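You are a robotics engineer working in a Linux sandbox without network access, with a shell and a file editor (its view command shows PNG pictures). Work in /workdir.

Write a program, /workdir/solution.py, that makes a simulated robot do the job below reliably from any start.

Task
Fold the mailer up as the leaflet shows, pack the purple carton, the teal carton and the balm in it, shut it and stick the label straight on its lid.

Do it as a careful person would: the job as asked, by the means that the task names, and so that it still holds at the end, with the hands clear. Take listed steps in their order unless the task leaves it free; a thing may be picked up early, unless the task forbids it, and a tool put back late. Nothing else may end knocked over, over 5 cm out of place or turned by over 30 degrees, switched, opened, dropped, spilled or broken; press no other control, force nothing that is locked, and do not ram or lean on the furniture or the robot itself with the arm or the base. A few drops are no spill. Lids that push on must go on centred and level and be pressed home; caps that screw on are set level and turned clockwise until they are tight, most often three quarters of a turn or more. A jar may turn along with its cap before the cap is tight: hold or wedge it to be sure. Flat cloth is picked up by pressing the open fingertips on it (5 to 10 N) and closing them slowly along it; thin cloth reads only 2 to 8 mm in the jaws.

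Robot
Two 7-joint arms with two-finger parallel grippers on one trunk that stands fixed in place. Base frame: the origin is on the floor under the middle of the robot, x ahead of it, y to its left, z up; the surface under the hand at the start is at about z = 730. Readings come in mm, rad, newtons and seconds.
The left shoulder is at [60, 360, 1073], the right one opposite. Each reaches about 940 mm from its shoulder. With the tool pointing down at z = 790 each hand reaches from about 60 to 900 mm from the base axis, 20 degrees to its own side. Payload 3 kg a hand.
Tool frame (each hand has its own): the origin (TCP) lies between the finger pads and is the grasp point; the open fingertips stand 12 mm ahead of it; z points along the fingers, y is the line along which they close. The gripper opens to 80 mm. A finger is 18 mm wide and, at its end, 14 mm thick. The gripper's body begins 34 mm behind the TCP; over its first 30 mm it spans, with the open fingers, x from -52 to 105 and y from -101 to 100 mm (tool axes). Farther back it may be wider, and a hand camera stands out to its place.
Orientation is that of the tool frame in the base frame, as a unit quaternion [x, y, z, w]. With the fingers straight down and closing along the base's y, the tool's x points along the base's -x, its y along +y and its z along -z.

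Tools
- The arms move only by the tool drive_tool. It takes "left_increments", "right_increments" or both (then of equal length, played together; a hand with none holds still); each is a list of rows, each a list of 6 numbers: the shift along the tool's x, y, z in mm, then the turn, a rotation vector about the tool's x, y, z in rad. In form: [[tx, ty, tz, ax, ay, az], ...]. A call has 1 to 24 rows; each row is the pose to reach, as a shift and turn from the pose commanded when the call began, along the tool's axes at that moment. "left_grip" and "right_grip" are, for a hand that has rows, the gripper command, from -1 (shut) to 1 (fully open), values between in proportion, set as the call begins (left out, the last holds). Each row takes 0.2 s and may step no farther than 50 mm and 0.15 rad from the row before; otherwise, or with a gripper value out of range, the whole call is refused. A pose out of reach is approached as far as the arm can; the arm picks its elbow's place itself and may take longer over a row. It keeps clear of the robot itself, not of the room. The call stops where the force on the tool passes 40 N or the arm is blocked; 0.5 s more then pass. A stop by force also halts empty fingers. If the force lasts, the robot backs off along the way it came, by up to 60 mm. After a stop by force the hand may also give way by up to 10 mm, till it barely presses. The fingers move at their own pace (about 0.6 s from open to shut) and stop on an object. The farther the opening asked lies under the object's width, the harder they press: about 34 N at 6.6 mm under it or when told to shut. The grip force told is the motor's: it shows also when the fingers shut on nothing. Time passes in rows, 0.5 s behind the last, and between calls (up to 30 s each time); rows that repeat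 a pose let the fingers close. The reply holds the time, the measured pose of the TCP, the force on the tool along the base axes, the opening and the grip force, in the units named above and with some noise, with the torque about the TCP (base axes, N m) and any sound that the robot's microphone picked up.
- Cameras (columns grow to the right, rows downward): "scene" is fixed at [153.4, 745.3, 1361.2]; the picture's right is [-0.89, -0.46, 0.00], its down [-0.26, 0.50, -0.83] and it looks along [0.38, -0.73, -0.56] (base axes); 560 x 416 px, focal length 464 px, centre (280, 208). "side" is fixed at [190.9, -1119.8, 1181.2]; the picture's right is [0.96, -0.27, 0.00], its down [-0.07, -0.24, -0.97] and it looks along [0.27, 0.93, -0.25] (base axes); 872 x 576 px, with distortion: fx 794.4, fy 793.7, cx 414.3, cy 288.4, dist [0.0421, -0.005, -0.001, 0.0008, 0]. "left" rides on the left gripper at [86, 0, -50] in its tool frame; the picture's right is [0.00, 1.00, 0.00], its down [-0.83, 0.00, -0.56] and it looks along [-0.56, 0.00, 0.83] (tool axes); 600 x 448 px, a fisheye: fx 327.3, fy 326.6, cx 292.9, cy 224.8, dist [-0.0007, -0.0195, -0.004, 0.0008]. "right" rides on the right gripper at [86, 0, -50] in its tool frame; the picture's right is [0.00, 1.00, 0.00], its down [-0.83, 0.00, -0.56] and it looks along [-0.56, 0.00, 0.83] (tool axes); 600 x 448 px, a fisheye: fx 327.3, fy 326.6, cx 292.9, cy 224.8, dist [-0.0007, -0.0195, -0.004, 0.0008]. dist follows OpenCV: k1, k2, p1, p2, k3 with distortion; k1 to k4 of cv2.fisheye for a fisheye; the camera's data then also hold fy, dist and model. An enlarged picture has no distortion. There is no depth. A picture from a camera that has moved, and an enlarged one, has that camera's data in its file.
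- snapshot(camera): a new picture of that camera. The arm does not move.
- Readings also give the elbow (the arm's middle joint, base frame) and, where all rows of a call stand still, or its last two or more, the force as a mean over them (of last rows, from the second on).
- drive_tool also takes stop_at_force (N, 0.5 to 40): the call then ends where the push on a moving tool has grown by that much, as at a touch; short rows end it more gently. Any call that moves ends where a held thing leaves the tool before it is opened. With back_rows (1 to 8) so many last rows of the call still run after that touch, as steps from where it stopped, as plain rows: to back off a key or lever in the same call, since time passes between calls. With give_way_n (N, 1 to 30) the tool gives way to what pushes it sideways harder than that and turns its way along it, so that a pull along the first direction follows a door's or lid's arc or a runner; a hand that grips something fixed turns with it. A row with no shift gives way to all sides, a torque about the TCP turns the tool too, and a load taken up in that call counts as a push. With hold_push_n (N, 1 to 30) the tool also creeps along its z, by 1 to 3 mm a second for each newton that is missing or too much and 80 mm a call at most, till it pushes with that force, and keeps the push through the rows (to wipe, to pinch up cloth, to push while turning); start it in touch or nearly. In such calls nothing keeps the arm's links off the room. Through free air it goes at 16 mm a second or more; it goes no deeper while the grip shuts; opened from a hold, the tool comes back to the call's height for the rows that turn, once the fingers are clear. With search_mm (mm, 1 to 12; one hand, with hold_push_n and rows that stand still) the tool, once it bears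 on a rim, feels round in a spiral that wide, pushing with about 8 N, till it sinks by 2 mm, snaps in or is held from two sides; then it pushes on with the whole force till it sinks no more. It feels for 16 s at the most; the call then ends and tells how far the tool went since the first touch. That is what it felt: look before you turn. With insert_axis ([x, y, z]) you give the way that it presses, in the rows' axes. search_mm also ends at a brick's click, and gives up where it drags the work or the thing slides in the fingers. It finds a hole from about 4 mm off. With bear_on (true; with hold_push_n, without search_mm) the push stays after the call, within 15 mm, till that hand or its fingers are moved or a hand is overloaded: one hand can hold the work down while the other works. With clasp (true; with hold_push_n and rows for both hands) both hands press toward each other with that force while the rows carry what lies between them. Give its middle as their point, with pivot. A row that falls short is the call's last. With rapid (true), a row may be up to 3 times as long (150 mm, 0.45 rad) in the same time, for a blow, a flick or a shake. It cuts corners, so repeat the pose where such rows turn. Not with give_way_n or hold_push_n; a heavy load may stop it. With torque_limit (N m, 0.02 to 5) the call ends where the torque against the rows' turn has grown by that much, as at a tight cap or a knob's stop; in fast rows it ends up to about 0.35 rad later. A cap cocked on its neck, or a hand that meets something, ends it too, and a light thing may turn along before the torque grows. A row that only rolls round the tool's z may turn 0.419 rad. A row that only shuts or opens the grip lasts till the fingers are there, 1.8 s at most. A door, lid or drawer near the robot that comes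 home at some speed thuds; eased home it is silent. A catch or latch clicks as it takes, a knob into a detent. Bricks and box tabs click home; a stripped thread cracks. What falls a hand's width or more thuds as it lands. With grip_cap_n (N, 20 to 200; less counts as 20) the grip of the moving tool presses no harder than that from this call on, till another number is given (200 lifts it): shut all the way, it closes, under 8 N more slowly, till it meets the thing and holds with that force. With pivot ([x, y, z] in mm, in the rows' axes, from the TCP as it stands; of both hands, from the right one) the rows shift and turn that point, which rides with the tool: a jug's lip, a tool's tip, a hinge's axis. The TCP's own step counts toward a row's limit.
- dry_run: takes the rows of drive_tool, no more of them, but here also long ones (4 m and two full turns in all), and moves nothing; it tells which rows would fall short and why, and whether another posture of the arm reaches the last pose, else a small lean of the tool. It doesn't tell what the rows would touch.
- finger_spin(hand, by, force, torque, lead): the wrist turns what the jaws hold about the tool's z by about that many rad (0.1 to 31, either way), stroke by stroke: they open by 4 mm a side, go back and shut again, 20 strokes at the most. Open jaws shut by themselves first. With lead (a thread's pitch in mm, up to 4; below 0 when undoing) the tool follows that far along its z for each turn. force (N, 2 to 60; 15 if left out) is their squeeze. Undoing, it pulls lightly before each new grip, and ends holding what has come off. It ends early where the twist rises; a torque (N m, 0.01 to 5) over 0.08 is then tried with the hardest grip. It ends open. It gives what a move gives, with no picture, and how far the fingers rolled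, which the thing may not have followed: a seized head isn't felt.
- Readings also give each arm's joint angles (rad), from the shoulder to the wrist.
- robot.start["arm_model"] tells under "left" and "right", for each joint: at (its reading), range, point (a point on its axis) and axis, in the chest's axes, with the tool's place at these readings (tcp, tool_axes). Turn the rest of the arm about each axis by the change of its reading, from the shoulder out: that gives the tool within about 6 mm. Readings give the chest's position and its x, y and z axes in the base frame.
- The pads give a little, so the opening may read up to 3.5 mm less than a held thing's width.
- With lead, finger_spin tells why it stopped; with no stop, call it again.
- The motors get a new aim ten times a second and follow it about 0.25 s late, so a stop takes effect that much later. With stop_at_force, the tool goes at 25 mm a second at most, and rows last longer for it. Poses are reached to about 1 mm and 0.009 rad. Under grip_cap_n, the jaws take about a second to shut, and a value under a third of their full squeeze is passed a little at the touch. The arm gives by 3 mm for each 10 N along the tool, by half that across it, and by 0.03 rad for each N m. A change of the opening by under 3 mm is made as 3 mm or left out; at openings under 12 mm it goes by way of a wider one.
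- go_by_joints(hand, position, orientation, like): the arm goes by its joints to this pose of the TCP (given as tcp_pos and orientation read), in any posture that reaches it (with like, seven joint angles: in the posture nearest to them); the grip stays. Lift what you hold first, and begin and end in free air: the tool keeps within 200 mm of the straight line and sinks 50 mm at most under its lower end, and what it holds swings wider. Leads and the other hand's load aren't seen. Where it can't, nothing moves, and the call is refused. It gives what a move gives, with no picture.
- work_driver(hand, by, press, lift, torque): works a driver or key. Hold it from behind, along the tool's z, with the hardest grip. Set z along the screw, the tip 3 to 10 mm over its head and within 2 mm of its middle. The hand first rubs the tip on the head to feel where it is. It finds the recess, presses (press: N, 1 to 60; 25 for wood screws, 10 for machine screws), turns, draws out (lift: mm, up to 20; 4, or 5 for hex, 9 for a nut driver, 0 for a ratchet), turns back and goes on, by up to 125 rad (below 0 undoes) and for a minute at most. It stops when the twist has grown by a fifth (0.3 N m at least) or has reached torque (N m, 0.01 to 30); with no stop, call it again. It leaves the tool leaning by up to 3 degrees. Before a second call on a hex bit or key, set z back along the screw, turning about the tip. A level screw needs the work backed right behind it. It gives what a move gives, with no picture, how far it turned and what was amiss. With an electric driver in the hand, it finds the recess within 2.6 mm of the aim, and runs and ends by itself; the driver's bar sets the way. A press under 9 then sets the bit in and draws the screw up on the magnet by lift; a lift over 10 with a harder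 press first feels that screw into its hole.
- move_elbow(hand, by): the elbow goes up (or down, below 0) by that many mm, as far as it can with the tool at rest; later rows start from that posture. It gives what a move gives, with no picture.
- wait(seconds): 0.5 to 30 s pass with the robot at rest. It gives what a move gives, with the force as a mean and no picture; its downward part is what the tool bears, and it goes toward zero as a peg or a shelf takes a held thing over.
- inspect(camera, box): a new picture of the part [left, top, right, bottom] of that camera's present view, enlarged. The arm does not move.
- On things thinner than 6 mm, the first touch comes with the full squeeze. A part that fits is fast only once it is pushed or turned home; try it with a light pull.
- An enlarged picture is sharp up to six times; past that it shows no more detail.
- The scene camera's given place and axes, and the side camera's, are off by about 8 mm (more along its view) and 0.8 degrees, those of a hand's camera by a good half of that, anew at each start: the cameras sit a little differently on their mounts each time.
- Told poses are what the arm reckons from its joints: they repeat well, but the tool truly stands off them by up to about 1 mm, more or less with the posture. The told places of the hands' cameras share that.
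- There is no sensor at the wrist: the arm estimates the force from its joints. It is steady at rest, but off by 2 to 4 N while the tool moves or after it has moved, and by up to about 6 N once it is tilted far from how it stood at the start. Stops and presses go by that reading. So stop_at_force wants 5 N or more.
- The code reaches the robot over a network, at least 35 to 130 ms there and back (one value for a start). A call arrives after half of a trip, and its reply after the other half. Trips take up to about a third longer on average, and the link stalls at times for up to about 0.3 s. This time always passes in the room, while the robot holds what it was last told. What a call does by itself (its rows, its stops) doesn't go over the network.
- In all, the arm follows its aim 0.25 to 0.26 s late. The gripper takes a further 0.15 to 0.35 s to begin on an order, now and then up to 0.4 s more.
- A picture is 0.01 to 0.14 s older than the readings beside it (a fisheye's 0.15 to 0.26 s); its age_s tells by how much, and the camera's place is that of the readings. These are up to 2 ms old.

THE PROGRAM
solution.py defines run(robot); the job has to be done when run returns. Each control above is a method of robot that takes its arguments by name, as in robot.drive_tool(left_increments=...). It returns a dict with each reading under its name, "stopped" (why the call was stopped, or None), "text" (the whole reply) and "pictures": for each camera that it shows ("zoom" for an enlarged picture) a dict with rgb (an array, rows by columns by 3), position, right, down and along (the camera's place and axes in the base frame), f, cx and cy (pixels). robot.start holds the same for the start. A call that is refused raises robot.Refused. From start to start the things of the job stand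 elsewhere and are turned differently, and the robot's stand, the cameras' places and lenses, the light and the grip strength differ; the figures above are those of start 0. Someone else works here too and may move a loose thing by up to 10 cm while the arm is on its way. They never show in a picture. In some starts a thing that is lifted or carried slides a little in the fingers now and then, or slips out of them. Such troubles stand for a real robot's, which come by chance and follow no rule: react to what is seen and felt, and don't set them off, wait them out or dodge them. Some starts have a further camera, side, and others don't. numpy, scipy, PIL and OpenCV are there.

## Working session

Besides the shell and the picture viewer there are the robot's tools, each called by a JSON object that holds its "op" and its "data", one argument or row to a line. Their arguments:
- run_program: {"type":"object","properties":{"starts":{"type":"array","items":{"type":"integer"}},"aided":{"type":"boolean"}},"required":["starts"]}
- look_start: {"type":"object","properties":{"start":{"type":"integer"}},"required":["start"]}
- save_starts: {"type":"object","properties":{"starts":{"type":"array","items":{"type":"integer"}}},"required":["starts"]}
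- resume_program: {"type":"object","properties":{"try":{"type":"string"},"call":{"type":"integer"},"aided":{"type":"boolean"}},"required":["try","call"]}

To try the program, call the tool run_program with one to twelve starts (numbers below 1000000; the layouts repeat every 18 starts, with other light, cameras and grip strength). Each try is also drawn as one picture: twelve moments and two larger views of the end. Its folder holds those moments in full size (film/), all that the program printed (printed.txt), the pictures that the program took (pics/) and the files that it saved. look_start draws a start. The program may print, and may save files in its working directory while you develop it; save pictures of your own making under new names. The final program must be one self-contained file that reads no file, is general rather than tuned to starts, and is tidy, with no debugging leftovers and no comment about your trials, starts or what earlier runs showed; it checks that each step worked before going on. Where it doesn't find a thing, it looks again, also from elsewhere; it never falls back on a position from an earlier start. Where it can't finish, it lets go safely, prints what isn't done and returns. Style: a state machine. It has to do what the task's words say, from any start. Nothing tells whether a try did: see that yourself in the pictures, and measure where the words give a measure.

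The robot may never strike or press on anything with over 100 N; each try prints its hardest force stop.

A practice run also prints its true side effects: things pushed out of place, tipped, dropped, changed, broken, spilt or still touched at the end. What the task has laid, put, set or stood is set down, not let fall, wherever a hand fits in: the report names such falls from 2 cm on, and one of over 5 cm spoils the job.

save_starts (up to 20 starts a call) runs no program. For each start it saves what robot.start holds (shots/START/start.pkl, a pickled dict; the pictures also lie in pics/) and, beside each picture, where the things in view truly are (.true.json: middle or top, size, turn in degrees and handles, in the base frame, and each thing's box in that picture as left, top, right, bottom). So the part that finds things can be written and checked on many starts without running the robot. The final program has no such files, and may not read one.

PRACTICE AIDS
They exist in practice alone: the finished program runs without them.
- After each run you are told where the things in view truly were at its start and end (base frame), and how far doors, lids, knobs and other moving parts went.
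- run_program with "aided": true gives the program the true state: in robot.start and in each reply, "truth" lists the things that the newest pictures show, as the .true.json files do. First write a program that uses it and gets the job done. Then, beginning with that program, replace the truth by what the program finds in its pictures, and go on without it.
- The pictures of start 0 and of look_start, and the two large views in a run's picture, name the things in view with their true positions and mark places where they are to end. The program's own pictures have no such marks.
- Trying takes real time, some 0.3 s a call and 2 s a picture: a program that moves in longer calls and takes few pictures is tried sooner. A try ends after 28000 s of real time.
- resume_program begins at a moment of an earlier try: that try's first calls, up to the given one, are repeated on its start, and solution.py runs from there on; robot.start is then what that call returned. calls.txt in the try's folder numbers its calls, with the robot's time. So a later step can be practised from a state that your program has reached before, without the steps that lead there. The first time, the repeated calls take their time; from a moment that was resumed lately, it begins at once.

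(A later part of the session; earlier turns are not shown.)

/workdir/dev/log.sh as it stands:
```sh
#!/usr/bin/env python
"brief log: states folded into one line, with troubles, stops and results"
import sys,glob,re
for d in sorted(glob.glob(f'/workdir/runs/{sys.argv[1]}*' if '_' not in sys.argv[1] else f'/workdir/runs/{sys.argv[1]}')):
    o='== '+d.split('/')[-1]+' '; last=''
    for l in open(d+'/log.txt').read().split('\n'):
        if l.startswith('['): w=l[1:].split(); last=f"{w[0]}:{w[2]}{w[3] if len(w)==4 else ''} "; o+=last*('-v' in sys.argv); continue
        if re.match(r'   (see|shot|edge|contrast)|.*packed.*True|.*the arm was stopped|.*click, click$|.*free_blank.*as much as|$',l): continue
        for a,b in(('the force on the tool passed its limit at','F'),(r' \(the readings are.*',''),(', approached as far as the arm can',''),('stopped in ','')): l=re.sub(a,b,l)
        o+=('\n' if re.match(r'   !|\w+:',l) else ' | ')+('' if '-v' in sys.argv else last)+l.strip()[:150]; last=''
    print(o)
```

{"op": "run_program", "data": {
  "starts": [175,193,191,172,168,167,165,171],
  "aided": true
}}

```text
start 175: the program ran to its end; ended at 1033 s after 661 calls; force stops 1, the hardest at 40 N; side effects: none; picture: runs/120_start175/film.png
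truly, at the start (base frame, mm): mailer middle [452.0, 232.0, 732.0], turned -106.0 degrees; purple carton middle [698.0, -30.0, 749.0], turned -73.0 degrees; mailer inside top [455.0, 231.0, 733.0], turned -106.0 degrees; teal carton middle [643.0, -45.0, 749.0], turned -75.0 degrees; balm middle [589.0, -60.0, 747.0], turned -78.0 degrees; label middle [372.0, -163.0, 805.0], turned -82.0 degrees; swatch stick middle [642.0, -318.0, 748.0], turned 91.0 degrees; swatch stick middle [608.0, -318.0, 748.0], turned 90.0 degrees; swatch stick middle [679.0, -318.0, 748.0], turned 89.0 degrees; swatch stick middle [574.0, -318.0, 748.0], turned 89.0 degrees; swatch stick middle [713.0, -318.0, 748.0], turned 90.0 degrees; stick rest middle [660.0, -320.0, 737.0], turned -90.0 degrees; swatch stick middle [747.0, -318.0, 748.0], turned 91.0 degrees; goods board middle [643.0, -45.0, 733.0], turned -75.0 degrees; label feeder middle [410.0, -158.0, 767.0], turned -82.0 degrees; mailer left outer wall middle [488.0, 357.0, 732.0], turned to 1.0 degrees (shut 90.0, open 0.0)
truly, at the end (base frame, mm): label middle [460.0, 135.0, 794.0], turned -90.0 degrees; mailer left wall top middle [457.0, 247.0, 795.0], turned to 88.9 degrees (shut 90.0, open 0.0); mailer right wall top middle [457.0, 56.0, 795.0], turned to 83.6 degrees (shut 90.0, open 0.0); mailer left lid wing middle [457.0, 239.0, 769.0], turned to 89.2 degrees (shut 90.0, open 0.0); mailer left outer wall middle [457.0, 250.0, 763.0], turned to 89.6 degrees (shut 90.0, open 0.0); mailer right outer wall middle [457.0, 53.0, 763.0], turned to 89.6 degrees (shut 90.0, open 0.0); mailer right lid wing middle [457.0, 67.0, 769.0], turned to 95.5 degrees (shut 90.0, open 0.0); mailer left inner wall middle [457.0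, 243.0, 764.0], turned to 90.4 degrees (shut 90.0, open 0.0); mailer right inner wall middle [457.0, 60.0, 764.0], turned to 95.7 degrees (shut 90.0, open 0.0); label feeder middle [410.0, -158.0, 767.0], turned -82.0 degrees; mailer lid middle [458.0, 152.0, 792.0], turned to 91.5 degrees (shut 90.0, open 0.0); goods board middle [643.0, -45.0, 733.0], turned -75.0 degrees; mailer back wall middle [518.0, 152.0, 763.0], turned to 90.7 degrees (shut 90.0, open 0.0); pink towel middle [550.0, 558.0, 756.0], its own corners [[626.0, 620.0, 733.0], [500.0, 550.0, 733.0], [616.0, 522.0, 765.0], [660.0, 536.0, 746.0]], 20% lying open; mailer tuck flap middle [398.0, 152.0, 762.0], turned to 88.1 degrees (shut 90.0, open 0.0); mailer front wall middle [395.0, 152.0, 763.0], turned to 89.4 degrees (shut 90.0, open 0.0)
truly, parts that move: mailer left outer wall turns from 90 (shut) to 0 (open) degrees: 1 at the start, -0.3 to 90.4 on the way, 89.6 at the end; mailer front wall turns from 90 (shut) to 0 (open) degrees: -0 at the start, -0 to 146.2 on the way, 89.4 at the end; mailer left front ear turns from 90 (shut) to 0 (open) degrees: -0 at the start, -11.7 to 137.8 on the way, 89.5 at the end; mailer right inner wall turns from 90 (shut) to 0 (open) degrees: -0 at the start, -0 to 108 on the way, 95.7 at the end; mailer left wall top turns from 90 (shut) to 0 (open) degrees: 1.3 at the start, -0.2 to 98.8 on the way, 88.9 at the end; mailer right front ear turns from 90 (shut) to 0 (open) degrees: 0.1 at the start, -27.4 to 137.7 on the way, 89.5 at the end; mailer back wall turns from 90 (shut) to 0 (open) degrees: -0.1 at the start, -0.1 to 139.3 on the way, 90.7 at the end; mailer right outer wall turns from 90 (shut) to 0 (open) degrees: 0.2 at the start, -0 to 90.4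 on the way, 89.6 at the end

start 193: the program ran to its end; ended at 1024 s after 655 calls; force stops 0; side effects: none; picture: runs/120_start193/film.png
truly, at the start (base frame, mm): mailer middle [452.0, 232.0, 732.0], turned -106.0 degrees; purple carton middle [698.0, -30.0, 749.0], turned -73.0 degrees; mailer inside top [455.0, 231.0, 733.0], turned -106.0 degrees; teal carton middle [643.0, -45.0, 749.0], turned -75.0 degrees; balm middle [589.0, -60.0, 747.0], turned -78.0 degrees; label middle [372.0, -163.0, 805.0], turned -82.0 degrees; label feeder middle [410.0, -158.0, 767.0], turned -82.0 degrees; goods board middle [643.0, -45.0, 733.0], turned -75.0 degrees; swatch stick middle [574.0, -318.0, 748.0], turned 89.0 degrees; swatch stick middle [608.0, -318.0, 748.0], turned 90.0 degrees; swatch stick middle [642.0, -318.0, 748.0], turned 91.0 degrees; swatch stick middle [679.0, -318.0, 748.0], turned 89.0 degrees; stick rest middle [660.0, -320.0, 737.0], turned -90.0 degrees; swatch stick middle [713.0, -318.0, 748.0], turned 90.0 degrees; mailer right lid wing middle [599.0, 74.0, 732.0], turned to 0.1 degrees (shut 90.0, open 0.0); mailer right back ear middle [506.0, 89.0, 732.0], turned to 0.1 degrees (shut 90.0, open 0.0)
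truly, at the end (base frame, mm): label middle [460.0, 135.0, 794.0], turned -90.0 degrees; mailer left wall top middle [457.0, 247.0, 795.0], turned to 81.4 degrees (shut 90.0, open 0.0); mailer right wall top middle [459.0, 57.0, 795.0], turned to 81.3 degrees (shut 90.0, open 0.0); mailer left lid wing middle [458.0, 239.0, 769.0], turned to 89.6 degrees (shut 90.0, open 0.0); mailer left outer wall middle [457.0, 250.0, 763.0], turned to 89.6 degrees (shut 90.0, open 0.0); mailer right outer wall middle [459.0, 53.0, 763.0], turned to 89.6 degrees (shut 90.0, open 0.0); mailer right lid wing middle [459.0, 67.0, 769.0], turned to 95.0 degrees (shut 90.0, open 0.0); mailer left inner wall middle [457.0, 243.0, 765.0], turned to 97.9 degrees (shut 90.0, open 0.0); mailer right inner wall middle [459.0, 60.0, 765.0], turned to 97.9 degrees (shut 90.0, open 0.0); label feeder middle [410.0, -158.0, 767.0], turned -83.0 degrees; mailer lid middle [459.0, 152.0, 792.0], turned to 91.5 degrees (shut 90.0, open 0.0); goods board middle [644.0, -45.0, 733.0], turned -75.0 degrees; mailer back wall middle [519.0, 152.0, 763.0], turned to 90.7 degrees (shut 90.0, open 0.0); pink towel middle [576.0, 533.0, 750.0], its own corners [[621.0, 622.0, 733.0], [499.0, 537.0, 733.0], [584.0, 561.0, 778.0], [640.0, 357.0, 739.0]], 27% lying open; mailer front wall middle [396.0, 151.0, 763.0], turned to 89.4 degrees (shut 90.0, open 0.0); swatch stick middle [574.0, -318.0, 748.0], turned 89.0 degrees
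truly, parts that move: mailer right lid wing turns from 90 (shut) to 0 (open) degrees: 0.1 at the start, 0.1 to 171.5 on the way, 95 at the end; mailer right back ear turns from 90 (shut) to 0 (open) degrees: 0.1 at the start, -9.8 to 139.9 on the way, 89.6 at the end; mailer front wall turns from 90 (shut) to 0 (open) degrees: -0 at the start, -0 to 146.5 on the way, 89.4 at the end; mailer left front ear turns from 90 (shut) to 0 (open) degrees: -0 at the start, -11.9 to 138.1 on the way, 89.5 at the end; mailer left outer wall turns from 90 (shut) to 0 (open) degrees: 1 at the start, -0 to 90.4 on the way, 89.6 at the end; mailer right inner wall turns from 90 (shut) to 0 (open) degrees: -0 at the start, -0 to 110.4 on the way, 97.9 at the end; mailer left wall top turns from 90 (shut) to 0 (open) degrees: 1.3 at the start, -0.2 to 98.8 on the way, 81.4 at the end; mailer right front ear turns from 90 (shut) to 0 (open) degrees: 0.1 at the start, -27.9 to 137.7 on the way, 89.5 at the end

start 191: the program ran to its end; ended at 1204 s after 767 calls; force stops 1, the hardest at 40 N; side effects: none; picture: runs/120_start191/film.png
truly, at the start (base frame, mm): mailer middle [455.0, 212.0, 732.0], turned -98.0 degrees; purple carton middle [692.0, -166.0, 749.0], turned -89.0 degrees; mailer inside top [459.0, 212.0, 733.0], turned -98.0 degrees; teal carton middle [635.0, -164.0, 749.0], turned -91.0 degrees; balm middle [579.0, -163.0, 747.0], turned -94.0 degrees; label middle [354.0, -224.0, 805.0], turned -71.0 degrees; mailer back wall middle [547.0, 200.0, 732.0], turned to -0.2 degrees (shut 90.0, open 0.0); mailer left back ear middle [562.0, 321.0, 732.0], turned to -0.0 degrees (shut 90.0, open 0.0); mailer left outer wall middle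 [472.0, 341.0, 733.0], turned to 1.4 degrees (shut 90.0, open 0.0); label feeder middle [389.0, -211.0, 767.0], turned -71.0 degrees; mailer lid middle [638.0, 188.0, 732.0], turned to 0.0 degrees (shut 90.0, open 0.0); mailer front wall middle [363.0, 224.0, 732.0], turned to 0.0 degrees (shut 90.0, open 0.0); mailer right back ear middle [530.0, 79.0, 732.0], turned to 0.1 degrees (shut 90.0, open 0.0); mailer right outer wall middle [438.0, 83.0, 732.0], turned to 0.6 degrees (shut 90.0, open 0.0); mailer left wall top middle [477.0, 376.0, 734.0], turned to 1.5 degrees (shut 90.0, open 0.0); mailer left lid wing middle [653.0, 297.0, 732.0], turned to -0.0 degrees (shut 90.0, open 0.0)
truly, at the end (base frame, mm): mailer middle [449.0, 118.0, 731.0], turned -90.0 degrees; label middle [448.0, 100.0, 794.0], turned -91.0 degrees; mailer left wall top middle [450.0, 213.0, 795.0], turned to 82.4 degrees (shut 90.0, open 0.0); mailer right wall top middle [449.0, 23.0, 795.0], turned to 81.7 degrees (shut 90.0, open 0.0); mailer left lid wing middle [451.0, 205.0, 769.0], turned to 89.7 degrees (shut 90.0, open 0.0); mailer left outer wall middle [450.0, 216.0, 763.0], turned to 89.6 degrees (shut 90.0, open 0.0); mailer right outer wall middle [449.0, 19.0, 763.0], turned to 89.6 degrees (shut 90.0, open 0.0); mailer left inner wall middle [450.0, 209.0, 764.0], turned to 96.9 degrees (shut 90.0, open 0.0); mailer right lid wing middle [449.0, 33.0, 769.0], turned to 95.1 degrees (shut 90.0, open 0.0); mailer right inner wall middle [449.0, 26.0, 764.0], turned to 97.6 degrees (shut 90.0, open 0.0); label feeder middle [389.0, -211.0, 767.0], turned -71.0 degrees; mailer lid middle [450.0, 118.0, 792.0], turned to 91.5 degrees (shut 90.0, open 0.0); pink towel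 middle [512.0, 493.0, 759.0], its own corners [[561.0, 553.0, 733.0], [377.0, 442.0, 733.0], [464.0, 454.0, 757.0], [627.0, 447.0, 733.0]], 20% lying open; mailer back wall middle [511.0, 117.0, 763.0], turned to 90.7 degrees (shut 90.0, open 0.0); goods board middle [635.0, -164.0, 733.0], turned -91.0 degrees; mailer tuck flap middle [391.0, 118.0, 762.0], turned to 88.1 degrees (shut 90.0, open 0.0)
truly, parts that move: mailer back wall turns from 90 (shut) to 0 (open) degrees: -0.2 at the start, -1.6 to 138.8 on the way, 90.7 at the end; mailer left back ear turns from 90 (shut) to 0 (open) degrees: -0 at the start, -8.2 to 140.2 on the way, 89.6 at the end; mailer left outer wall turns from 90 (shut) to 0 (open) degrees: 1.4 at the start, -0 to 90.4 on the way, 89.6 at the end; mailer lid turns from 90 (shut) to 0 (open) degrees: 0 at the start, -140 to 91.5 on the way, 91.5 at the end; mailer front wall turns from 90 (shut) to 0 (open) degrees: 0 at the start, -1.5 to 146.4 on the way, 89.4 at the end; mailer right back ear turns from 90 (shut) to 0 (open) degrees: 0.1 at the start, -8.2 to 140.1 on the way, 89.6 at the end; mailer right outer wall turns from 90 (shut) to 0 (open) degrees: 0.6 at the start, -1 to 90.4 on the way, 89.6 at the end; mailer left wall top turns from 90 (shut) to 0 (open) degrees: 1.5 at the start, -2.9 to 98.7 on the way, 82.4 at the end

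start 172: the program ran to its end; ended at 968 s after 600 calls; force stops 0; side effects: none; picture: runs/120_start172/film.png
truly, at the start (base frame, mm): mailer middle [491.0, 289.0, 732.0], turned -101.0 degrees; purple carton middle [719.0, -14.0, 749.0], turned -94.0 degrees; mailer inside top [495.0, 289.0, 733.0], turned -101.0 degrees; teal carton middle [662.0, -8.0, 749.0], turned -96.0 degrees; balm middle [606.0, -2.0, 747.0], turned -99.0 degrees; label middle [366.0, -79.0, 805.0], turned -95.0 degrees; swatch stick middle [679.0, -268.0, 748.0], turned 89.0 degrees; goods board middle [662.0, -8.0, 733.0], turned -96.0 degrees; swatch stick middle [642.0, -268.0, 748.0], turned 91.0 degrees; swatch stick middle [713.0, -268.0, 748.0], turned 90.0 degrees; swatch stick middle [608.0, -268.0, 748.0], turned 90.0 degrees; swatch stick middle [747.0, -268.0, 748.0], turned 91.0 degrees; swatch stick middle [574.0, -268.0, 748.0], turned 89.0 degrees; stick rest middle [660.0, -270.0, 737.0], turned -90.0 degrees; mailer left outer wall middle [516.0, 417.0, 732.0], turned to -0.0 degrees (shut 90.0, open 0.0); mailer left back ear middle [605.0, 392.0, 732.0], turned to -0.0 degrees (shut 90.0, open 0.0)
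truly, at the end (base frame, mm): mailer middle [455.0, 182.0, 731.0], turned -90.0 degrees; label middle [459.0, 166.0, 794.0], turned -90.0 degrees; mailer left wall top middle [456.0, 278.0, 795.0], turned to 82.0 degrees (shut 90.0, open 0.0); mailer right wall top middle [454.0, 87.0, 795.0], turned to 81.9 degrees (shut 90.0, open 0.0); label feeder middle [404.0, -82.0, 767.0], turned -95.0 degrees; mailer left lid wing middle [456.0, 270.0, 769.0], turned to 89.3 degrees (shut 90.0, open 0.0); mailer left outer wall middle [456.0, 281.0, 763.0], turned to 89.6 degrees (shut 90.0, open 0.0); mailer right outer wall middle [454.0, 84.0, 763.0], turned to 89.6 degrees (shut 90.0, open 0.0); mailer left inner wall middle [456.0, 274.0, 764.0], turned to 97.3 degrees (shut 90.0, open 0.0); mailer right lid wing middle [455.0, 98.0, 769.0], turned to 95.2 degrees (shut 90.0, open 0.0); mailer right inner wall middle [454.0, 91.0, 764.0], turned to 97.4 degrees (shut 90.0, open 0.0); mailer lid middle [456.0, 182.0, 792.0], turned to 91.5 degrees (shut 90.0, open 0.0); mailer back wall middle [516.0, 182.0, 763.0], turned to 90.7 degrees (shut 90.0, open 0.0); goods board middle [662.0, -8.0, 733.0], turned -96.0 degrees; mailer tuck flap middle [396.0, 183.0, 762.0], turned to 88.1 degrees (shut 90.0, open 0.0); mailer front wall middle [393.0, 183.0, 763.0], turned to 89.4 degrees (shut 90.0, open 0.0)
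truly, parts that move: mailer left outer wall turns from 90 (shut) to 0 (open) degrees: -0 at the start, -0.2 to 90.4 on the way, 89.6 at the end; mailer left back ear turns from 90 (shut) to 0 (open) degrees: -0 at the start, -8.2 to 139.9 on the way, 89.6 at the end; mailer front wall turns from 90 (shut) to 0 (open) degrees: 0 at the start, 0 to 146.1 on the way, 89.4 at the end; mailer right front ear turns from 90 (shut) to 0 (open) degrees: -0 at the start, -26.9 to 137.8 on the way, 89.5 at the end; mailer right outer wall turns from 90 (shut) to 0 (open) degrees: 0.1 at the start, -0.6 to 90.4 on the way, 89.6 at the end; mailer left front ear turns from 90 (shut) to 0 (open) degrees: -0 at the start, -11.2 to 138.5 on the way, 89.5 at the end; mailer right wall top turns from 90 (shut) to 0 (open) degrees: -0 at the start, -0.2 to 98.5 on the way, 81.9 at the end; mailer back wall turns from 90 (shut) to 0 (open) degrees: -0 at the start, -0 to 138.8 on the way, 90.7 at the end

start 168: the program ran to its end; ended at 831 s after 506 calls; force stops 2, the hardest at 40 N; side effects: none; picture: runs/120_start168/film.png
truly, at the start (base frame, mm): mailer middle [425.0, 130.0, 731.0], turned -95.0 degrees; purple carton middle [619.0, -205.0, 749.0], turned -165.0 degrees; mailer inside top [429.0, 130.0, 733.0], turned -95.0 degrees; teal carton middle [607.0, -149.0, 749.0], turned -167.0 degrees; balm middle [595.0, -95.0, 747.0], turned -170.0 degrees; label middle [328.0, -184.0, 805.0], turned -98.0 degrees; swatch stick middle [558.0, -368.0, 748.0], turned 90.0 degrees; swatch stick middle [524.0, -368.0, 748.0], turned 89.0 degrees; swatch stick middle [592.0, -368.0, 748.0], turned 91.0 degrees; swatch stick middle [629.0,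 -368.0, 748.0], turned 89.0 degrees; goods board middle [607.0, -149.0, 733.0], turned -167.0 degrees; mailer left back ear middle [526.0, 245.0, 731.0], turned to 0.0 degrees (shut 90.0, open 0.0); swatch stick middle [663.0, -368.0, 748.0], turned 90.0 degrees; mailer left lid wing middle [619.0, 226.0, 731.0], turned to 0.0 degrees (shut 90.0, open 0.0); stick rest middle [610.0, -370.0, 737.0], turned -90.0 degrees; label feeder middle [366.0, -189.0, 767.0], turned -98.0 degrees
truly, at the end (base frame, mm): label middle [439.0, 95.0, 794.0], turned -89.0 degrees; mailer right wall top middle [438.0, 16.0, 795.0], turned to 81.1 degrees (shut 90.0, open 0.0); mailer left wall top middle [434.0, 207.0, 795.0], turned to 82.3 degrees (shut 90.0, open 0.0); mailer left lid wing middle [435.0, 199.0, 769.0], turned to 89.9 degrees (shut 90.0, open 0.0); mailer right outer wall middle [438.0, 13.0, 763.0], turned to 89.6 degrees (shut 90.0, open 0.0); mailer left outer wall middle [434.0, 210.0, 763.0], turned to 89.6 degrees (shut 90.0, open 0.0); mailer right lid wing middle [438.0, 27.0, 769.0], turned to 94.9 degrees (shut 90.0, open 0.0); mailer right inner wall middle [438.0, 20.0, 765.0], turned to 98.2 degrees (shut 90.0, open 0.0); mailer left inner wall middle [434.0, 203.0, 764.0], turned to 97.0 degrees (shut 90.0, open 0.0); label feeder middle [366.0, -189.0, 767.0], turned -98.0 degrees; mailer lid middle [437.0, 112.0, 792.0], turned to 91.5 degrees (shut 90.0, open 0.0); pink towel middle [508.0, 485.0, 753.0], its own corners [[564.0, 573.0, 733.0], [452.0, 499.0, 732.0], [389.0, 439.0, 733.0], [675.0, 494.0, 733.0]], 30% lying open; goods board middle [607.0, -149.0, 733.0], turned -167.0 degrees; mailer back wall middle [497.0, 113.0, 763.0], turned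 to 90.7 degrees (shut 90.0, open 0.0); mailer front wall middle [374.0, 111.0, 763.0], turned to 89.4 degrees (shut 90.0, open 0.0); swatch stick middle [524.0, -368.0, 748.0], turned 89.0 degrees
truly, parts that move: mailer left back ear turns from 90 (shut) to 0 (open) degrees: 0 at the start, -8.9 to 139.7 on the way, 89.6 at the end; mailer left lid wing turns from 90 (shut) to 0 (open) degrees: 0 at the start, 0 to 172 on the way, 89.9 at the end; mailer left outer wall turns from 90 (shut) to 0 (open) degrees: 0 at the start, -1.5 to 90.4 on the way, 89.6 at the end; mailer right inner wall turns from 90 (shut) to 0 (open) degrees: 0 at the start, 0 to 109.8 on the way, 98.2 at the end; mailer left wall top turns from 90 (shut) to 0 (open) degrees: 0 at the start, -0.2 to 98.8 on the way, 82.3 at the end; mailer left front ear turns from 90 (shut) to 0 (open) degrees: -0 at the start, -12.5 to 136.4 on the way, 89.5 at the end; mailer left inner wall turns from 90 (shut) to 0 (open) degrees: 0 at the start, 0 to 105.8 on the way, 97 at the end; mailer right wall top turns from 90 (shut) to 0 (open) degrees: 0 at the start, -0.2 to 98.3 on the way, 81.1 at the end

start 167: the program ran to its end; ended at 884 s after 538 calls; force stops 1, the hardest at 40 N; side effects: none; picture: runs/120_start167/film.png
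truly, at the start (base frame, mm): mailer middle [439.0, 159.0, 731.0], turned -68.0 degrees; purple carton middle [555.0, -172.0, 749.0], turned 75.0 degrees; mailer inside top [442.0, 160.0, 733.0], turned -68.0 degrees; teal carton middle [610.0, -189.0, 749.0], turned 73.0 degrees; balm middle [663.0, -206.0, 747.0], turned 70.0 degrees; label middle [307.0, -256.0, 805.0], turned -74.0 degrees; mailer right back ear middle [569.0, 80.0, 732.0], turned to 0.0 degrees (shut 90.0, open 0.0); mailer right lid wing middle [652.0, 126.0, 732.0], turned to 0.0 degrees (shut 90.0, open 0.0); mailer back wall middle [525.0, 194.0, 731.0], turned to -0.0 degrees (shut 90.0, open 0.0); label feeder middle [344.0, -245.0, 767.0], turned -74.0 degrees; mailer lid middle [610.0, 228.0, 731.0], turned to 0.0 degrees (shut 90.0, open 0.0); swatch stick middle [524.0, -418.0, 748.0], turned 89.0 degrees; swatch stick middle [558.0, -418.0, 748.0], turned 90.0 degrees; swatch stick middle [592.0, -418.0, 748.0], turned 91.0 degrees; mailer right outer wall middle [487.0, 38.0, 732.0], turned to 0.0 degrees (shut 90.0, open 0.0); goods board middle [610.0, -189.0, 733.0], turned 73.0 degrees
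truly, at the end (base frame, mm): mailer middle [458.0, 113.0, 731.0], turned -89.0 degrees; label middle [307.0, -256.0, 805.0], turned -74.0 degrees; label feeder middle [344.0, -245.0, 767.0], turned -74.0 degrees; swatch stick middle [524.0, -418.0, 748.0], turned 89.0 degrees; swatch stick middle [558.0, -418.0, 748.0], turned 90.0 degrees; mailer right wall top middle [458.0, 18.0, 795.0], turned to 80.7 degrees (shut 90.0, open 0.0); swatch stick middle [592.0, -418.0, 748.0], turned 91.0 degrees; mailer right outer wall middle [458.0, 15.0, 763.0], turned to 89.6 degrees (shut 90.0, open 0.0); mailer right inner wall middle [458.0, 22.0, 765.0], turned to 98.6 degrees (shut 90.0, open 0.0); mailer right lid wing middle [459.0, 28.0, 769.0], turned to 94.4 degrees (shut 90.0, open 0.0); swatch stick middle [629.0, -418.0, 748.0], turned 89.0 degrees; goods board middle [609.0, -189.0, 733.0], turned 73.0 degrees; stick rest middle [610.0, -420.0, 737.0], turned -90.0 degrees; swatch stick middle [663.0, -418.0, 748.0], turned 90.0 degrees; swatch stick middle [697.0, -418.0, 748.0], turned 91.0 degrees; mailer front wall middle [396.0, 112.0, 763.0], turned to 89.3 degrees (shut 90.0, open 0.0)
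truly, parts that move: mailer right back ear turns from 90 (shut) to 0 (open) degrees: 0 at the start, -6 to 140.2 on the way, 89.6 at the end; mailer right lid wing turns from 90 (shut) to 0 (open) degrees: 0 at the start, 0 to 169.6 on the way, 94.4 at the end; mailer back wall turns from 90 (shut) to 0 (open) degrees: -0 at the start, -0 to 137.8 on the way, 91 at the end; mailer lid turns from 90 (shut) to 0 (open) degrees: 0 at the start, -140 to 91.2 on the way, 91.2 at the end; mailer right outer wall turns from 90 (shut) to 0 (open) degrees: 0 at the start, -0.2 to 90.4 on the way, 89.6 at the end; mailer left outer wall turns from 90 (shut) to 0 (open) degrees: 0 at the start, -0.1 to 90.4 on the way, 89.6 at the end; mailer left wall top turns from 90 (shut) to 0 (open) degrees: 0 at the start, -0.2 to 98.7 on the way, 82.6 at the end; mailer left inner wall turns from 90 (shut) to 0 (open) degrees: 0 at the start, 0 to 104 on the way, 96.7 at the end

start 165: the program ran to its end; ended at 931 s after 558 calls; force stops 2, the hardest at 40 N; side effects: none; picture: runs/120_start165/film.png
truly, at the start (base frame, mm): mailer middle [537.0, 90.0, 732.0], turned -95.0 degrees; purple carton middle [654.0, -221.0, 749.0], turned 93.0 degrees; mailer inside top [541.0, 89.0, 733.0], turned -95.0 degrees; teal carton middle [711.0, -220.0, 749.0], turned 91.0 degrees; balm middle [767.0, -219.0, 747.0], turned 88.0 degrees; label middle [420.0, -307.0, 805.0], turned -84.0 degrees; label feeder middle [457.0, -303.0, 767.0], turned -84.0 degrees; swatch stick middle [624.0, -468.0, 748.0], turned 89.0 degrees; mailer left outer wall middle [550.0, 219.0, 732.0], turned to 0.3 degrees (shut 90.0, open 0.0); swatch stick middle [658.0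, -468.0, 748.0], turned 90.0 degrees; mailer left wall top middle [553.0, 254.0, 732.0], turned to 0.8 degrees (shut 90.0, open 0.0); mailer front wall middle [445.0, 98.0, 732.0], turned to 0.0 degrees (shut 90.0, open 0.0); mailer back wall middle [630.0, 81.0, 732.0], turned to -0.0 degrees (shut 90.0, open 0.0); mailer left front ear middle [458.0, 220.0, 732.0], turned to 0.0 degrees (shut 90.0, open 0.0); mailer left back ear middle [640.0, 203.0, 732.0], turned to -0.0 degrees (shut 90.0, open 0.0); mailer right inner wall middle [518.0, -109.0, 732.0], turned to 0.0 degrees (shut 90.0, open 0.0)
truly, at the end (base frame, mm): mailer middle [455.0, 119.0, 731.0], turned -90.0 degrees; label middle [457.0, 101.0, 794.0], turned -89.0 degrees; mailer left wall top middle [455.0, 215.0, 795.0], turned to 88.6 degrees (shut 90.0, open 0.0); mailer right wall top middle [455.0, 24.0, 795.0], turned to 86.3 degrees (shut 90.0, open 0.0); mailer left lid wing middle [456.0, 207.0, 769.0], turned to 89.6 degrees (shut 90.0, open 0.0); mailer left outer wall middle [455.0, 218.0, 763.0], turned to 89.6 degrees (shut 90.0, open 0.0); mailer right outer wall middle [455.0, 21.0, 763.0], turned to 89.6 degrees (shut 90.0, open 0.0); mailer right lid wing middle [456.0, 35.0, 769.0], turned to 95.7 degrees (shut 90.0, open 0.0); mailer left inner wall middle [455.0, 211.0, 764.0], turned to 90.8 degrees (shut 90.0, open 0.0); mailer right inner wall middle [455.0, 28.0, 764.0], turned to 93.0 degrees (shut 90.0, open 0.0); mailer lid middle [456.0, 119.0, 792.0], turned to 91.5 degrees (shut 90.0, open 0.0); pink towel middle [628.0, 407.0, 754.0], its own corners [[664.0, 473.0, 733.0], [550.0, 408.0, 733.0], [688.0, 381.0, 786.0], [775.0, 392.0, 733.0]], 23% lying open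; mailer back wall middle [517.0, 119.0, 763.0], turned to 90.7 degrees (shut 90.0, open 0.0); label feeder middle [457.0, -303.0, 767.0], turned -84.0 degrees; mailer front wall middle [394.0, 119.0, 763.0], turned to 89.4 degrees (shut 90.0, open 0.0); goods board middle [711.0, -220.0, 733.0], turned 91.0 degrees
truly, parts that move: mailer left outer wall turns from 90 (shut) to 0 (open) degrees: 0.3 at the start, -1.3 to 90.4 on the way, 89.6 at the end; mailer left wall top turns from 90 (shut) to 0 (open) degrees: 0.8 at the start, -0.2 to 98.4 on the way, 88.6 at the end; mailer front wall turns from 90 (shut) to 0 (open) degrees: 0 at the start, 0 to 145.1 on the way, 89.4 at the end; mailer back wall turns from 90 (shut) to 0 (open) degrees: -0 at the start, -0 to 139.3 on the way, 90.7 at the end; mailer left front ear turns from 90 (shut) to 0 (open) degrees: 0 at the start, -9.7 to 138 on the way, 89.5 at the end; mailer left back ear turns from 90 (shut) to 0 (open) degrees: -0 at the start, -9.4 to 139.9 on the way, 89.5 at the end; mailer right inner wall turns from 90 (shut) to 0 (open) degrees: 0 at the start, 0 to 108.9 on the way, 93 at the end; mailer right front ear turns from 90 (shut) to 0 (open) degrees: -0 at the start, -24.2 to 138.4 on the way, 89.5 at the end

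start 171: the program ran to its end; ended at 907 s after 565 calls; force stops 0; side effects: none; picture: runs/120_start171/film.png
truly, at the start (base frame, mm): mailer middle [472.0, 239.0, 732.0], turned -53.0 degrees; purple carton middle [651.0, -127.0, 749.0], turned -143.0 degrees; mailer inside top [475.0, 241.0, 733.0], turned -53.0 degrees; teal carton middle [619.0, -80.0, 749.0], turned -145.0 degrees; balm middle [587.0, -34.0, 747.0], turned -148.0 degrees; label middle [354.0, -116.0, 805.0], turned -94.0 degrees; mailer back wall middle [546.0, 294.0, 732.0], turned to 0.0 degrees (shut 90.0, open 0.0); mailer right back ear middle [618.0, 195.0, 732.0], turned to 0.0 degrees (shut 90.0, open 0.0); mailer right outer wall middle [549.0, 134.0, 732.0], turned to 0.0 degrees (shut 90.0, open 0.0); mailer right wall top middle [570.0, 107.0, 732.0], turned to -0.0 degrees (shut 90.0, open 0.0); mailer lid middle [619.0, 349.0, 732.0], turned to -0.1 degrees (shut 90.0, open 0.0); mailer right lid wing middle [686.0, 261.0, 732.0], turned to -0.0 degrees (shut 90.0, open 0.0); mailer front wall middle [397.0, 183.0, 732.0], turned to -0.0 degrees (shut 90.0, open 0.0); mailer right inner wall middle [591.0, 79.0, 732.0], turned to -0.0 degrees (shut 90.0, open 0.0); mailer right front ear middle [471.0, 86.0, 732.0], turned to 0.0 degrees (shut 90.0, open 0.0); mailer left back ear middle [472.0, 391.0, 732.0], turned to -0.0 degrees (shut 90.0, open 0.0)
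truly, at the end (base frame, mm): mailer middle [457.0, 142.0, 731.0], turned -90.0 degrees; label middle [458.0, 127.0, 794.0], turned -90.0 degrees; mailer left wall top middle [456.0, 238.0, 795.0], turned to 82.3 degrees (shut 90.0, open 0.0); mailer right wall top middle [457.0, 47.0, 795.0], turned to 81.5 degrees (shut 90.0, open 0.0); label feeder middle [392.0, -118.0, 767.0], turned -94.0 degrees; mailer left lid wing middle [457.0, 230.0, 769.0], turned to 89.4 degrees (shut 90.0, open 0.0); mailer left outer wall middle [456.0, 241.0, 763.0], turned to 89.6 degrees (shut 90.0, open 0.0); mailer right outer wall middle [457.0, 44.0, 763.0], turned to 89.6 degrees (shut 90.0, open 0.0); mailer right lid wing middle [458.0, 57.0, 769.0], turned to 95.1 degrees (shut 90.0, open 0.0); mailer left inner wall middle [456.0, 234.0, 764.0], turned to 97.0 degrees (shut 90.0, open 0.0); mailer right inner wall middle [457.0, 51.0, 764.0], turned to 97.7 degrees (shut 90.0, open 0.0); mailer right front ear middle [423.0, 47.0, 762.0], turned to 89.5 degrees (shut 90.0, open 0.0); mailer lid middle [457.0, 142.0, 792.0], turned to 91.5 degrees (shut 90.0, open 0.0); goods board middle [619.0, -80.0, 733.0], turned -145.0 degrees; mailer back wall middle [518.0, 143.0, 763.0], turned to 90.7 degrees (shut 90.0, open 0.0); pink towel middle [507.0, 534.0, 752.0], its own corners [[564.0, 623.0, 733.0], [452.0, 549.0, 732.0], [382.0, 478.0, 733.0], [675.0, 544.0, 733.0]], 31% lying open
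truly, parts that move: mailer back wall turns from 90 (shut) to 0 (open) degrees: 0 at the start, 0 to 139.5 on the way, 90.7 at the end; mailer right back ear turns from 90 (shut) to 0 (open) degrees: 0 at the start, -9.7 to 139.9 on the way, 89.6 at the end; mailer right outer wall turns from 90 (shut) to 0 (open) degrees: 0 at the start, -0.4 to 90.4 on the way, 89.6 at the end; mailer right wall top turns from 90 (shut) to 0 (open) degrees: -0 at the start, -0.1 to 98.6 on the way, 81.5 at the end; mailer lid turns from 90 (shut) to 0 (open) degrees: -0.1 at the start, -140 to 91.5 on the way, 91.5 at the end; mailer right lid wing turns from 90 (shut) to 0 (open) degrees: -0 at the start, -0 to 171.5 on the way, 95.1 at the end; mailer front wall turns from 90 (shut) to 0 (open) degrees: -0 at the start, -0 to 146.6 on the way, 89.4 at the end; mailer right inner wall turns from 90 (shut) to 0 (open) degrees: -0 at the start, -0 to 108.9 on the way, 97.7 at the end
```

```bash
cd /workdir && python dev/log.sh 120 | sed 's/ | [0-9a-z:_]* *cloth [^|]*//g' | cut -c1-330
```

```text
== 120_start165 | 32:unhook_cloth0 cloth 35 8 [618.7 379.3] [614.0, 381.0, 752.0]| 77:replace_cloth cloth 80 0 [645.9 395.2] [628.0, 407.0, 754.0]
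265:crease_side-1 ! 272 crease_side 478 row 2 (left hand): F 40 N
343:roll_side1 ! 351 roll_side 514 row 7 (left hand): F 40 N | 535:press_label stuck [1.0 -18.5] 1.0 | 551:check stuck [1.0 -18.5] 1.0 | label [1.8 -18.4 64.0] turn 1.0258268781051356 2 [792.0, 796.0] | towel [] [[628.0, 407.0, 754.0]] | END [558 931s/1609]
== 120_start167 | 32:unhook_cloth0 cloth 35 0 [510.0 433.2] [507.0, 435.0, 753.0]
269:roll_side-1 ! 277 roll_side 514 row 7 (right hand): F 40 N
486:take_label take_label: the label is not found
498:take_label take_label: the label is not found
511:take_label take_label: the label is not found
523:take_label take_label: the label is not found
! 532 withdraw 102 right hand out of reach: row 16 (row 16: the arm would meet the other arm; short by 30.0 mm and 0.017 rad)
take_label: a pose is out of reach
! 534 withdraw 102 right hand out of reach: row 2 (row 2: the arm would meet the other arm; short by 35.0 mm and 0.017 rad)
take_label: a pose is out of reach | Not done: take label, and the steps after it. | towel [] [[507.0, 435.0, 753.0]] | END [536 884s/1358]
== 120_start168 
204:crease_side-1 ! 211 crease_side 478 row 2 (left hand): F 40 N
222:crease_side1 ! 236 crease_side 478 row 2 (left hand): F 40 N | 484:press_label stuck [2.0 -17.0] 0.0 | 500:check stuck [1.5 -16.5] 1.0 | label [3.3 -16.1 64.0] turn 0.012762645850330046 2 [792.0, 796.0] | towel [] [[508.0, 485.0, 753.0]] | END [506 830s/1333]
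== 120_start171 | 32:unhook_cloth0 cloth 35 0 [509.2 530.0] [507.0, 534.0, 752.0]| 543:press_label stuck [1.0 -15.5] 0.0 | 559:check stuck [0.5 -15.5] 0.0 | label [1.3 -14.9 64.0] turn 0.016803780218623388 2 [792.0, 796.0] | towel [] [[507.0, 534.0, 752.0]] | END [565 906s/1476]
== 120_start172 | 32:unhook_cloth0 cloth 35 0 [559.8 579.4] [557.0, 583.0, 752.0]
389:lay_in2 ! 390 lay_in 615 row 9 (right hand): the held thing left the tool; the commanded pose is now the measured one | 401:pick2 packed balm False (array([98.8, -169.1, 14.0]), -115.0, 14) | 436:pick2 packed balm False (array([101.7, -181.7, 14.0]), -115.0, 14) | 578:press_label stuck [3.0 -16.4] 1.0 | 594:check stuck [2.9 
== 120_start175 | 32:unhook_cloth0 cloth 35 8 [550.6 525.3] [551.0, 526.0, 750.0]| 121:unhook_cloth2 cloth 124 7 [534.9 547.0] [524.0, 534.0, 749.0]| 167:replace_cloth cloth 170 0 [566.7 552.2] [550.0, 558.0, 756.0]
397:roll_side-1 ! 410 roll_side 514 row 7 (right hand): F 40 N | 639:press_label stuck [2.5 -16.0] 0.0 | 655:check stuck [3.0 -15.5] 0.0 | label [2.3 -15.9 64.0] turn 0.2227985621720734 2 [792.0, 796.0] | towel [] [[550.0, 558.0, 756.0]] | END [661 1032s/1885]
== 120_start191 | 32:unhook_cloth0 cloth 35 29 [506.6 447.3] [505.0, 441.0, 748.0]| 128:unhook_cloth2 cloth 131 7 [510.0 474.2] [504.0, 476.0, 750.0]
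! 137 unhook_cloth 234 row 7 (left hand): the force on the tool changed by as much as was asked; the commanded pose now lies on the row's line, as far
! 172 unhook_cloth 234 row 7 (left hand): the force on the tool changed by as much as was asked; the commanded pose now lies on the row's line, as far
! 226 unhook_cloth 234 row 7 (left hand): the force on the tool changed by as much as was asked; the commanded pose now lies on the row's line, as far| 269:replace_cloth cloth 272 0 [518.9 486.9] [512.0, 493.0, 759.0]
288:fold_front ! 296 fold_front 324 row 6 (left hand): F 40 N | 744:press_label stuck [-0.5 -18.5] 0.0 | 760:check stuck [-0.5 -18.5] 1.0 | label [0.1 -18.2 64.0] turn -0.544053228116212 2 [792.0, 796.0] | towel [] [[512.0, 493.0, 759.0]] | END [767 1204s/2349]
== 120_start193 | 32:unhook_cloth0 cloth 35 8 [549.4 523.9] [551.0, 525.0, 750.0]
! 89 unhook_cloth 234 row 7 (left hand): the force on the tool changed by as much as was asked; the commanded pose now lies on the row's line, as far 
! 133 unhook_cloth 234 row 7 (left hand): the force on the tool changed by as much as was asked; the commanded pose now lies on the row's line, as far| 172:replace_cloth cloth 175 0 [575.6 520.8] [576.0, 533.0, 750.0] | 633:press_label stuck [2.0 -16.0] 0.0 | 649:check stuck [2.0 -15.5] 0.0 | label [1.6 -16.0 64.0] turn -0.39048
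```

```bash
cd /workdir && ls runs/120_start167 | head -30; tail -30 runs/120_start167/log.txt | cut -c1-300; tail -5 runs/120_start167/printed.txt | cut -c1-300
```

```text
calls.txt
film
film.png
log.txt
look_102.pkl
look_111.pkl
look_115.pkl
look_12.pkl
look_129.pkl
look_133.pkl
look_148.pkl
look_152.pkl
look_16.pkl
look_161.pkl
look_165.pkl
look_19.pkl
look_192.pkl
look_196.pkl
look_224.pkl
look_229.pkl
look_23.pkl
look_242.pkl
look_248.pkl
look_254.pkl
look_269.pkl
look_273.pkl
look_307.pkl
look_311.pkl
look_32.pkl
look_336.pkl
[423 681s/1062] pick 2
   packed balm True (array([2.2, 43.1, 14.0]), 0.0, 0)
[426 684s/1065] make_room shutting crease_tuck
[426 684s/1065] crease_tuck
   see 432 [458.9 112.1 -0.0] s0.96 d0.4 err[-0.1 0.1 -0.0]
   see 455 [458.7 113.0 0.3] s0.95 d0.4 err[-0.3 0.0 0.3] L=-70 T=76
[455 729s/1150] shut_lid
   see 486 [457.4 112.3 0.4] s0.94 d0.5 err[-0.6 -0.7 -0.6] L=86 T=90
[486 787s/1255] take_label
   shot 493
take_label: the label is not found
   see 498 [457.4 112.5 0.4] s0.95 d0.5 err[-0.6 -0.5 -0.6]
[498 812s/1283] take_label
   shot 505
take_label: the label is not found
   see 511 [457.4 113.1 0.2] s0.95 d0.5 err[-0.6 0.1 -0.8]
[511 840s/1310] take_label
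   shot 518
take_label: the label is not found
   see 523 [457.3 113.0 0.2] s0.94 d0.5 err[-0.7 -0.0 -0.8]
[523 862s/1335] take_label
   shot 530
take_label: the label is not found
   ! 532 withdraw 102 right hand out of reach, approached as far as the arm can: row 16 (row 16: the arm would meet the other arm; short by 30.0 mm and 0.017 rad)
take_label: a pose is out of reach
   ! 534 withdraw 102 right hand out of reach, approached as far as the arm can: row 2 (row 2: the arm would meet the other arm; short by 35.0 mm and 0.017 rad)
take_label: a pose is out of reach
Not done: take label, and the steps after it.
   towel [] [[507.0, 435.0, 753.0]]
END [536 884s/1358]
```

```bash
cd /workdir && grep -n "def \|^class " src/g_job.py | sed -n 1,200p; sed -n '/def take_label/,/def lay_label/p' src/g_job.py; grep -n "label" src/c_vision.py src/d_room.py src/f_poses.py
```

```text
9:class Job:
12:    def __init__(self, robot):
21:    def run(self, state):
36:    def step(self, state):
39:    def release(self):
57:    def recover(self, attempt):
65:    def give_up(self, state):
75:    def require(condition, trouble):
81:    def pictures(self, sides=(LEFT, RIGHT)):
87:    def lookout(self, s, yaw=80, side=200, height=260):
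92:    def aside(s):
95:    def withdraw(self, **where):
110:    def stand_by(self, s):
115:    def slack(self, mailer):
117:        def lifted(name):
124:    def locate(self, views):
126:        def refined(guess):
135:    def observe(self):
147:    def confirm(self):
151:        def unmoved(mailer):
162:    def hover(self, poses, width=None, **options):
167:    def pinch(self, s):
171:    def angle(self, *crease):
174:    def expect(self, angles, *choices):
180:    def survey(self):
209:    def see_cloth(self):
214:    def free_blank(self, attempt):
221:    def unhook_cloth(self, attempt):
244:    def drop_cloth(self):
258:    def replace_cloth(self):
278:    def slide_to_edge(self):
292:    def drag(self, places):
296:        def hand(s, place, z):
306:    def fold_front(self):
315:        def lift(a, bite=0.0):
334:    def make_room(self, part, *then):
343:    def slide_box(self, goal):
356:    def fold_wings(self):
360:        def least():
363:        def edge(s, a, bite):
367:        def push(s, a, radius, lower=12.0):
396:    def fold_back(self):
405:    def carry_lid(self, hold_at, forth, seconds, back):
411:        def wing(wall, lid_slope=0.0):
426:    def fold_ears(self, s):
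428:        def standing_out():
444:    def twist_ear(self, s, end):
450:        def ear(turn, wall_angle=87.0):
464:    def crease_side(self, s):
470:            def rolled(a):
489:    def roll_side(self, s):
497:            def finger(outer, fold, distance, gap, lean, with_back):
501:            def wing(a):
532:    def locked(self, s):
535:    def step_aside(self, s, width=30):
540:    def seat(self, s, held):
544:        def wall(z, rock=0):
565:    def approach(self, good):
576:    def packed(self, good):
586:    def grasp(good):
589:    def pick(self, number):
609:    def lay_in(self, number):
624:    def put_back(self):
630:    def opening(self):
633:    def hold_box(self, other, width):
641:    def crease_tuck(self):
648:        def far(point, lean):
651:        def ramp(opening, lean):
654:        def pinch(opening, fold):
674:    def shut_lid(self):
680:        def behind(opening, fold, v=40.0):
683:        def hooked(opening, fold, v, gap=40):
686:        def astride(opening, fold, on_flap, on_top):
690:        def pressing(opening, gap):
729:    def press_lid(self, *then):
743:    def take_label(self):
774:    def lay_label(self):
780:        def laying(back, height):
800:    def stuck_label(self):
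807:    def press_label(self):
818:    def check(self):
827:def run(robot):
    def take_label(self):
        """Pinches the label's free end and peels it off the feeder."""
        arms = self.arms
        self.stand_by(RIGHT)
        arms.swing(RIGHT, frame([-80, -240, 0]) @ self.aside(RIGHT), roll=1.2)  # its shoulder gives the left wrist room
        for _ in range(3):
            x, y, yaw = self.room.label
            arms.go(LEFT, arms.over(LEFT, put(downward(yaw - 90), TIP, [x + 30, y + 30, TABLE + 210])), 40)
            found = find_label(self.pictures([LEFT]), Plan(x - 200, x + 200, y - 200, y + 200, 3))
            self.require(found is not None, "the label is not found")
            self.room.label = found
            if math.dist(found[:2], (x, y)) < 25:
                break
        label = on_table(*self.room.label, TABLE + LABEL_HEIGHT)
        for self.slant in (0, 8, 14, 17, 20):
            grasp = label @ label_pinch([-31, 0, 0], self.slant)
            if arms.reaches(LEFT, [frame([-4, -4, z]) @ grasp for z in (70, 0)]):
                break
        arms.go(LEFT, [up(grasp, 70), up(grasp, 35)], 62)
        arms.go(LEFT, grasp, step=10)
        arms.grip(LEFT, 0, grip_cap_n=20)
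        arms.go(LEFT, up(grasp, 70), step=5)
        carried = self.mailer.pose @ label_pinch([*LABEL_BERTH, 200], self.slant)
        arms.go(LEFT, [frame([40, 40, 125]) @ grasp, carried])
        arms.swing(RIGHT, self.aside(RIGHT))
        arms.go(RIGHT, arms.over(RIGHT, self.mailer.pose @ BESIDE_LID))
        _, contrast = fit_rectangle(self.pictures([RIGHT]), self.room.label, LABEL, label[2, 3])
        self.require(contrast < 0.25, "the label is still on the feeder")
        arms.carrying.add(LEFT)
        return ("lay_label",)

    def lay_label(self):
src/c_vision.py:8:FEEDER = rectangle(-50, 100, -62, 62)  # in the label's frame, whose x runs from the free end inward
src/c_vision.py:425:def find_label(views, plan):
src/c_vision.py:426:    """(x, y, yaw) of the white label on its dark feeder, or None."""
src/d_room.py:48:        _, labels, stats, _ = cv2.connectedComponentsWithStats(opened(pink > 0.5, 3))
src/d_room.py:49:        largest = labels == 1 + np.argmax([*stats[1:, cv2.CC_STAT_AREA], CLOTH_AREA / self.plan.cell ** 2])
src/d_room.py:78:    def __init__(self, edge, label):
src/d_room.py:79:        self.edge, self.label = edge, label
src/d_room.py:98:        feeder = plan.paint([moved(on_table(*self.label), at_height(FEEDER, 0))])
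src/f_poses.py:53:def label_pinch(place, slant):
src/f_poses.py:54:    """Fingers that lean back from a label's end. They turn and shift to the left by `slant` degrees and mm."""
```

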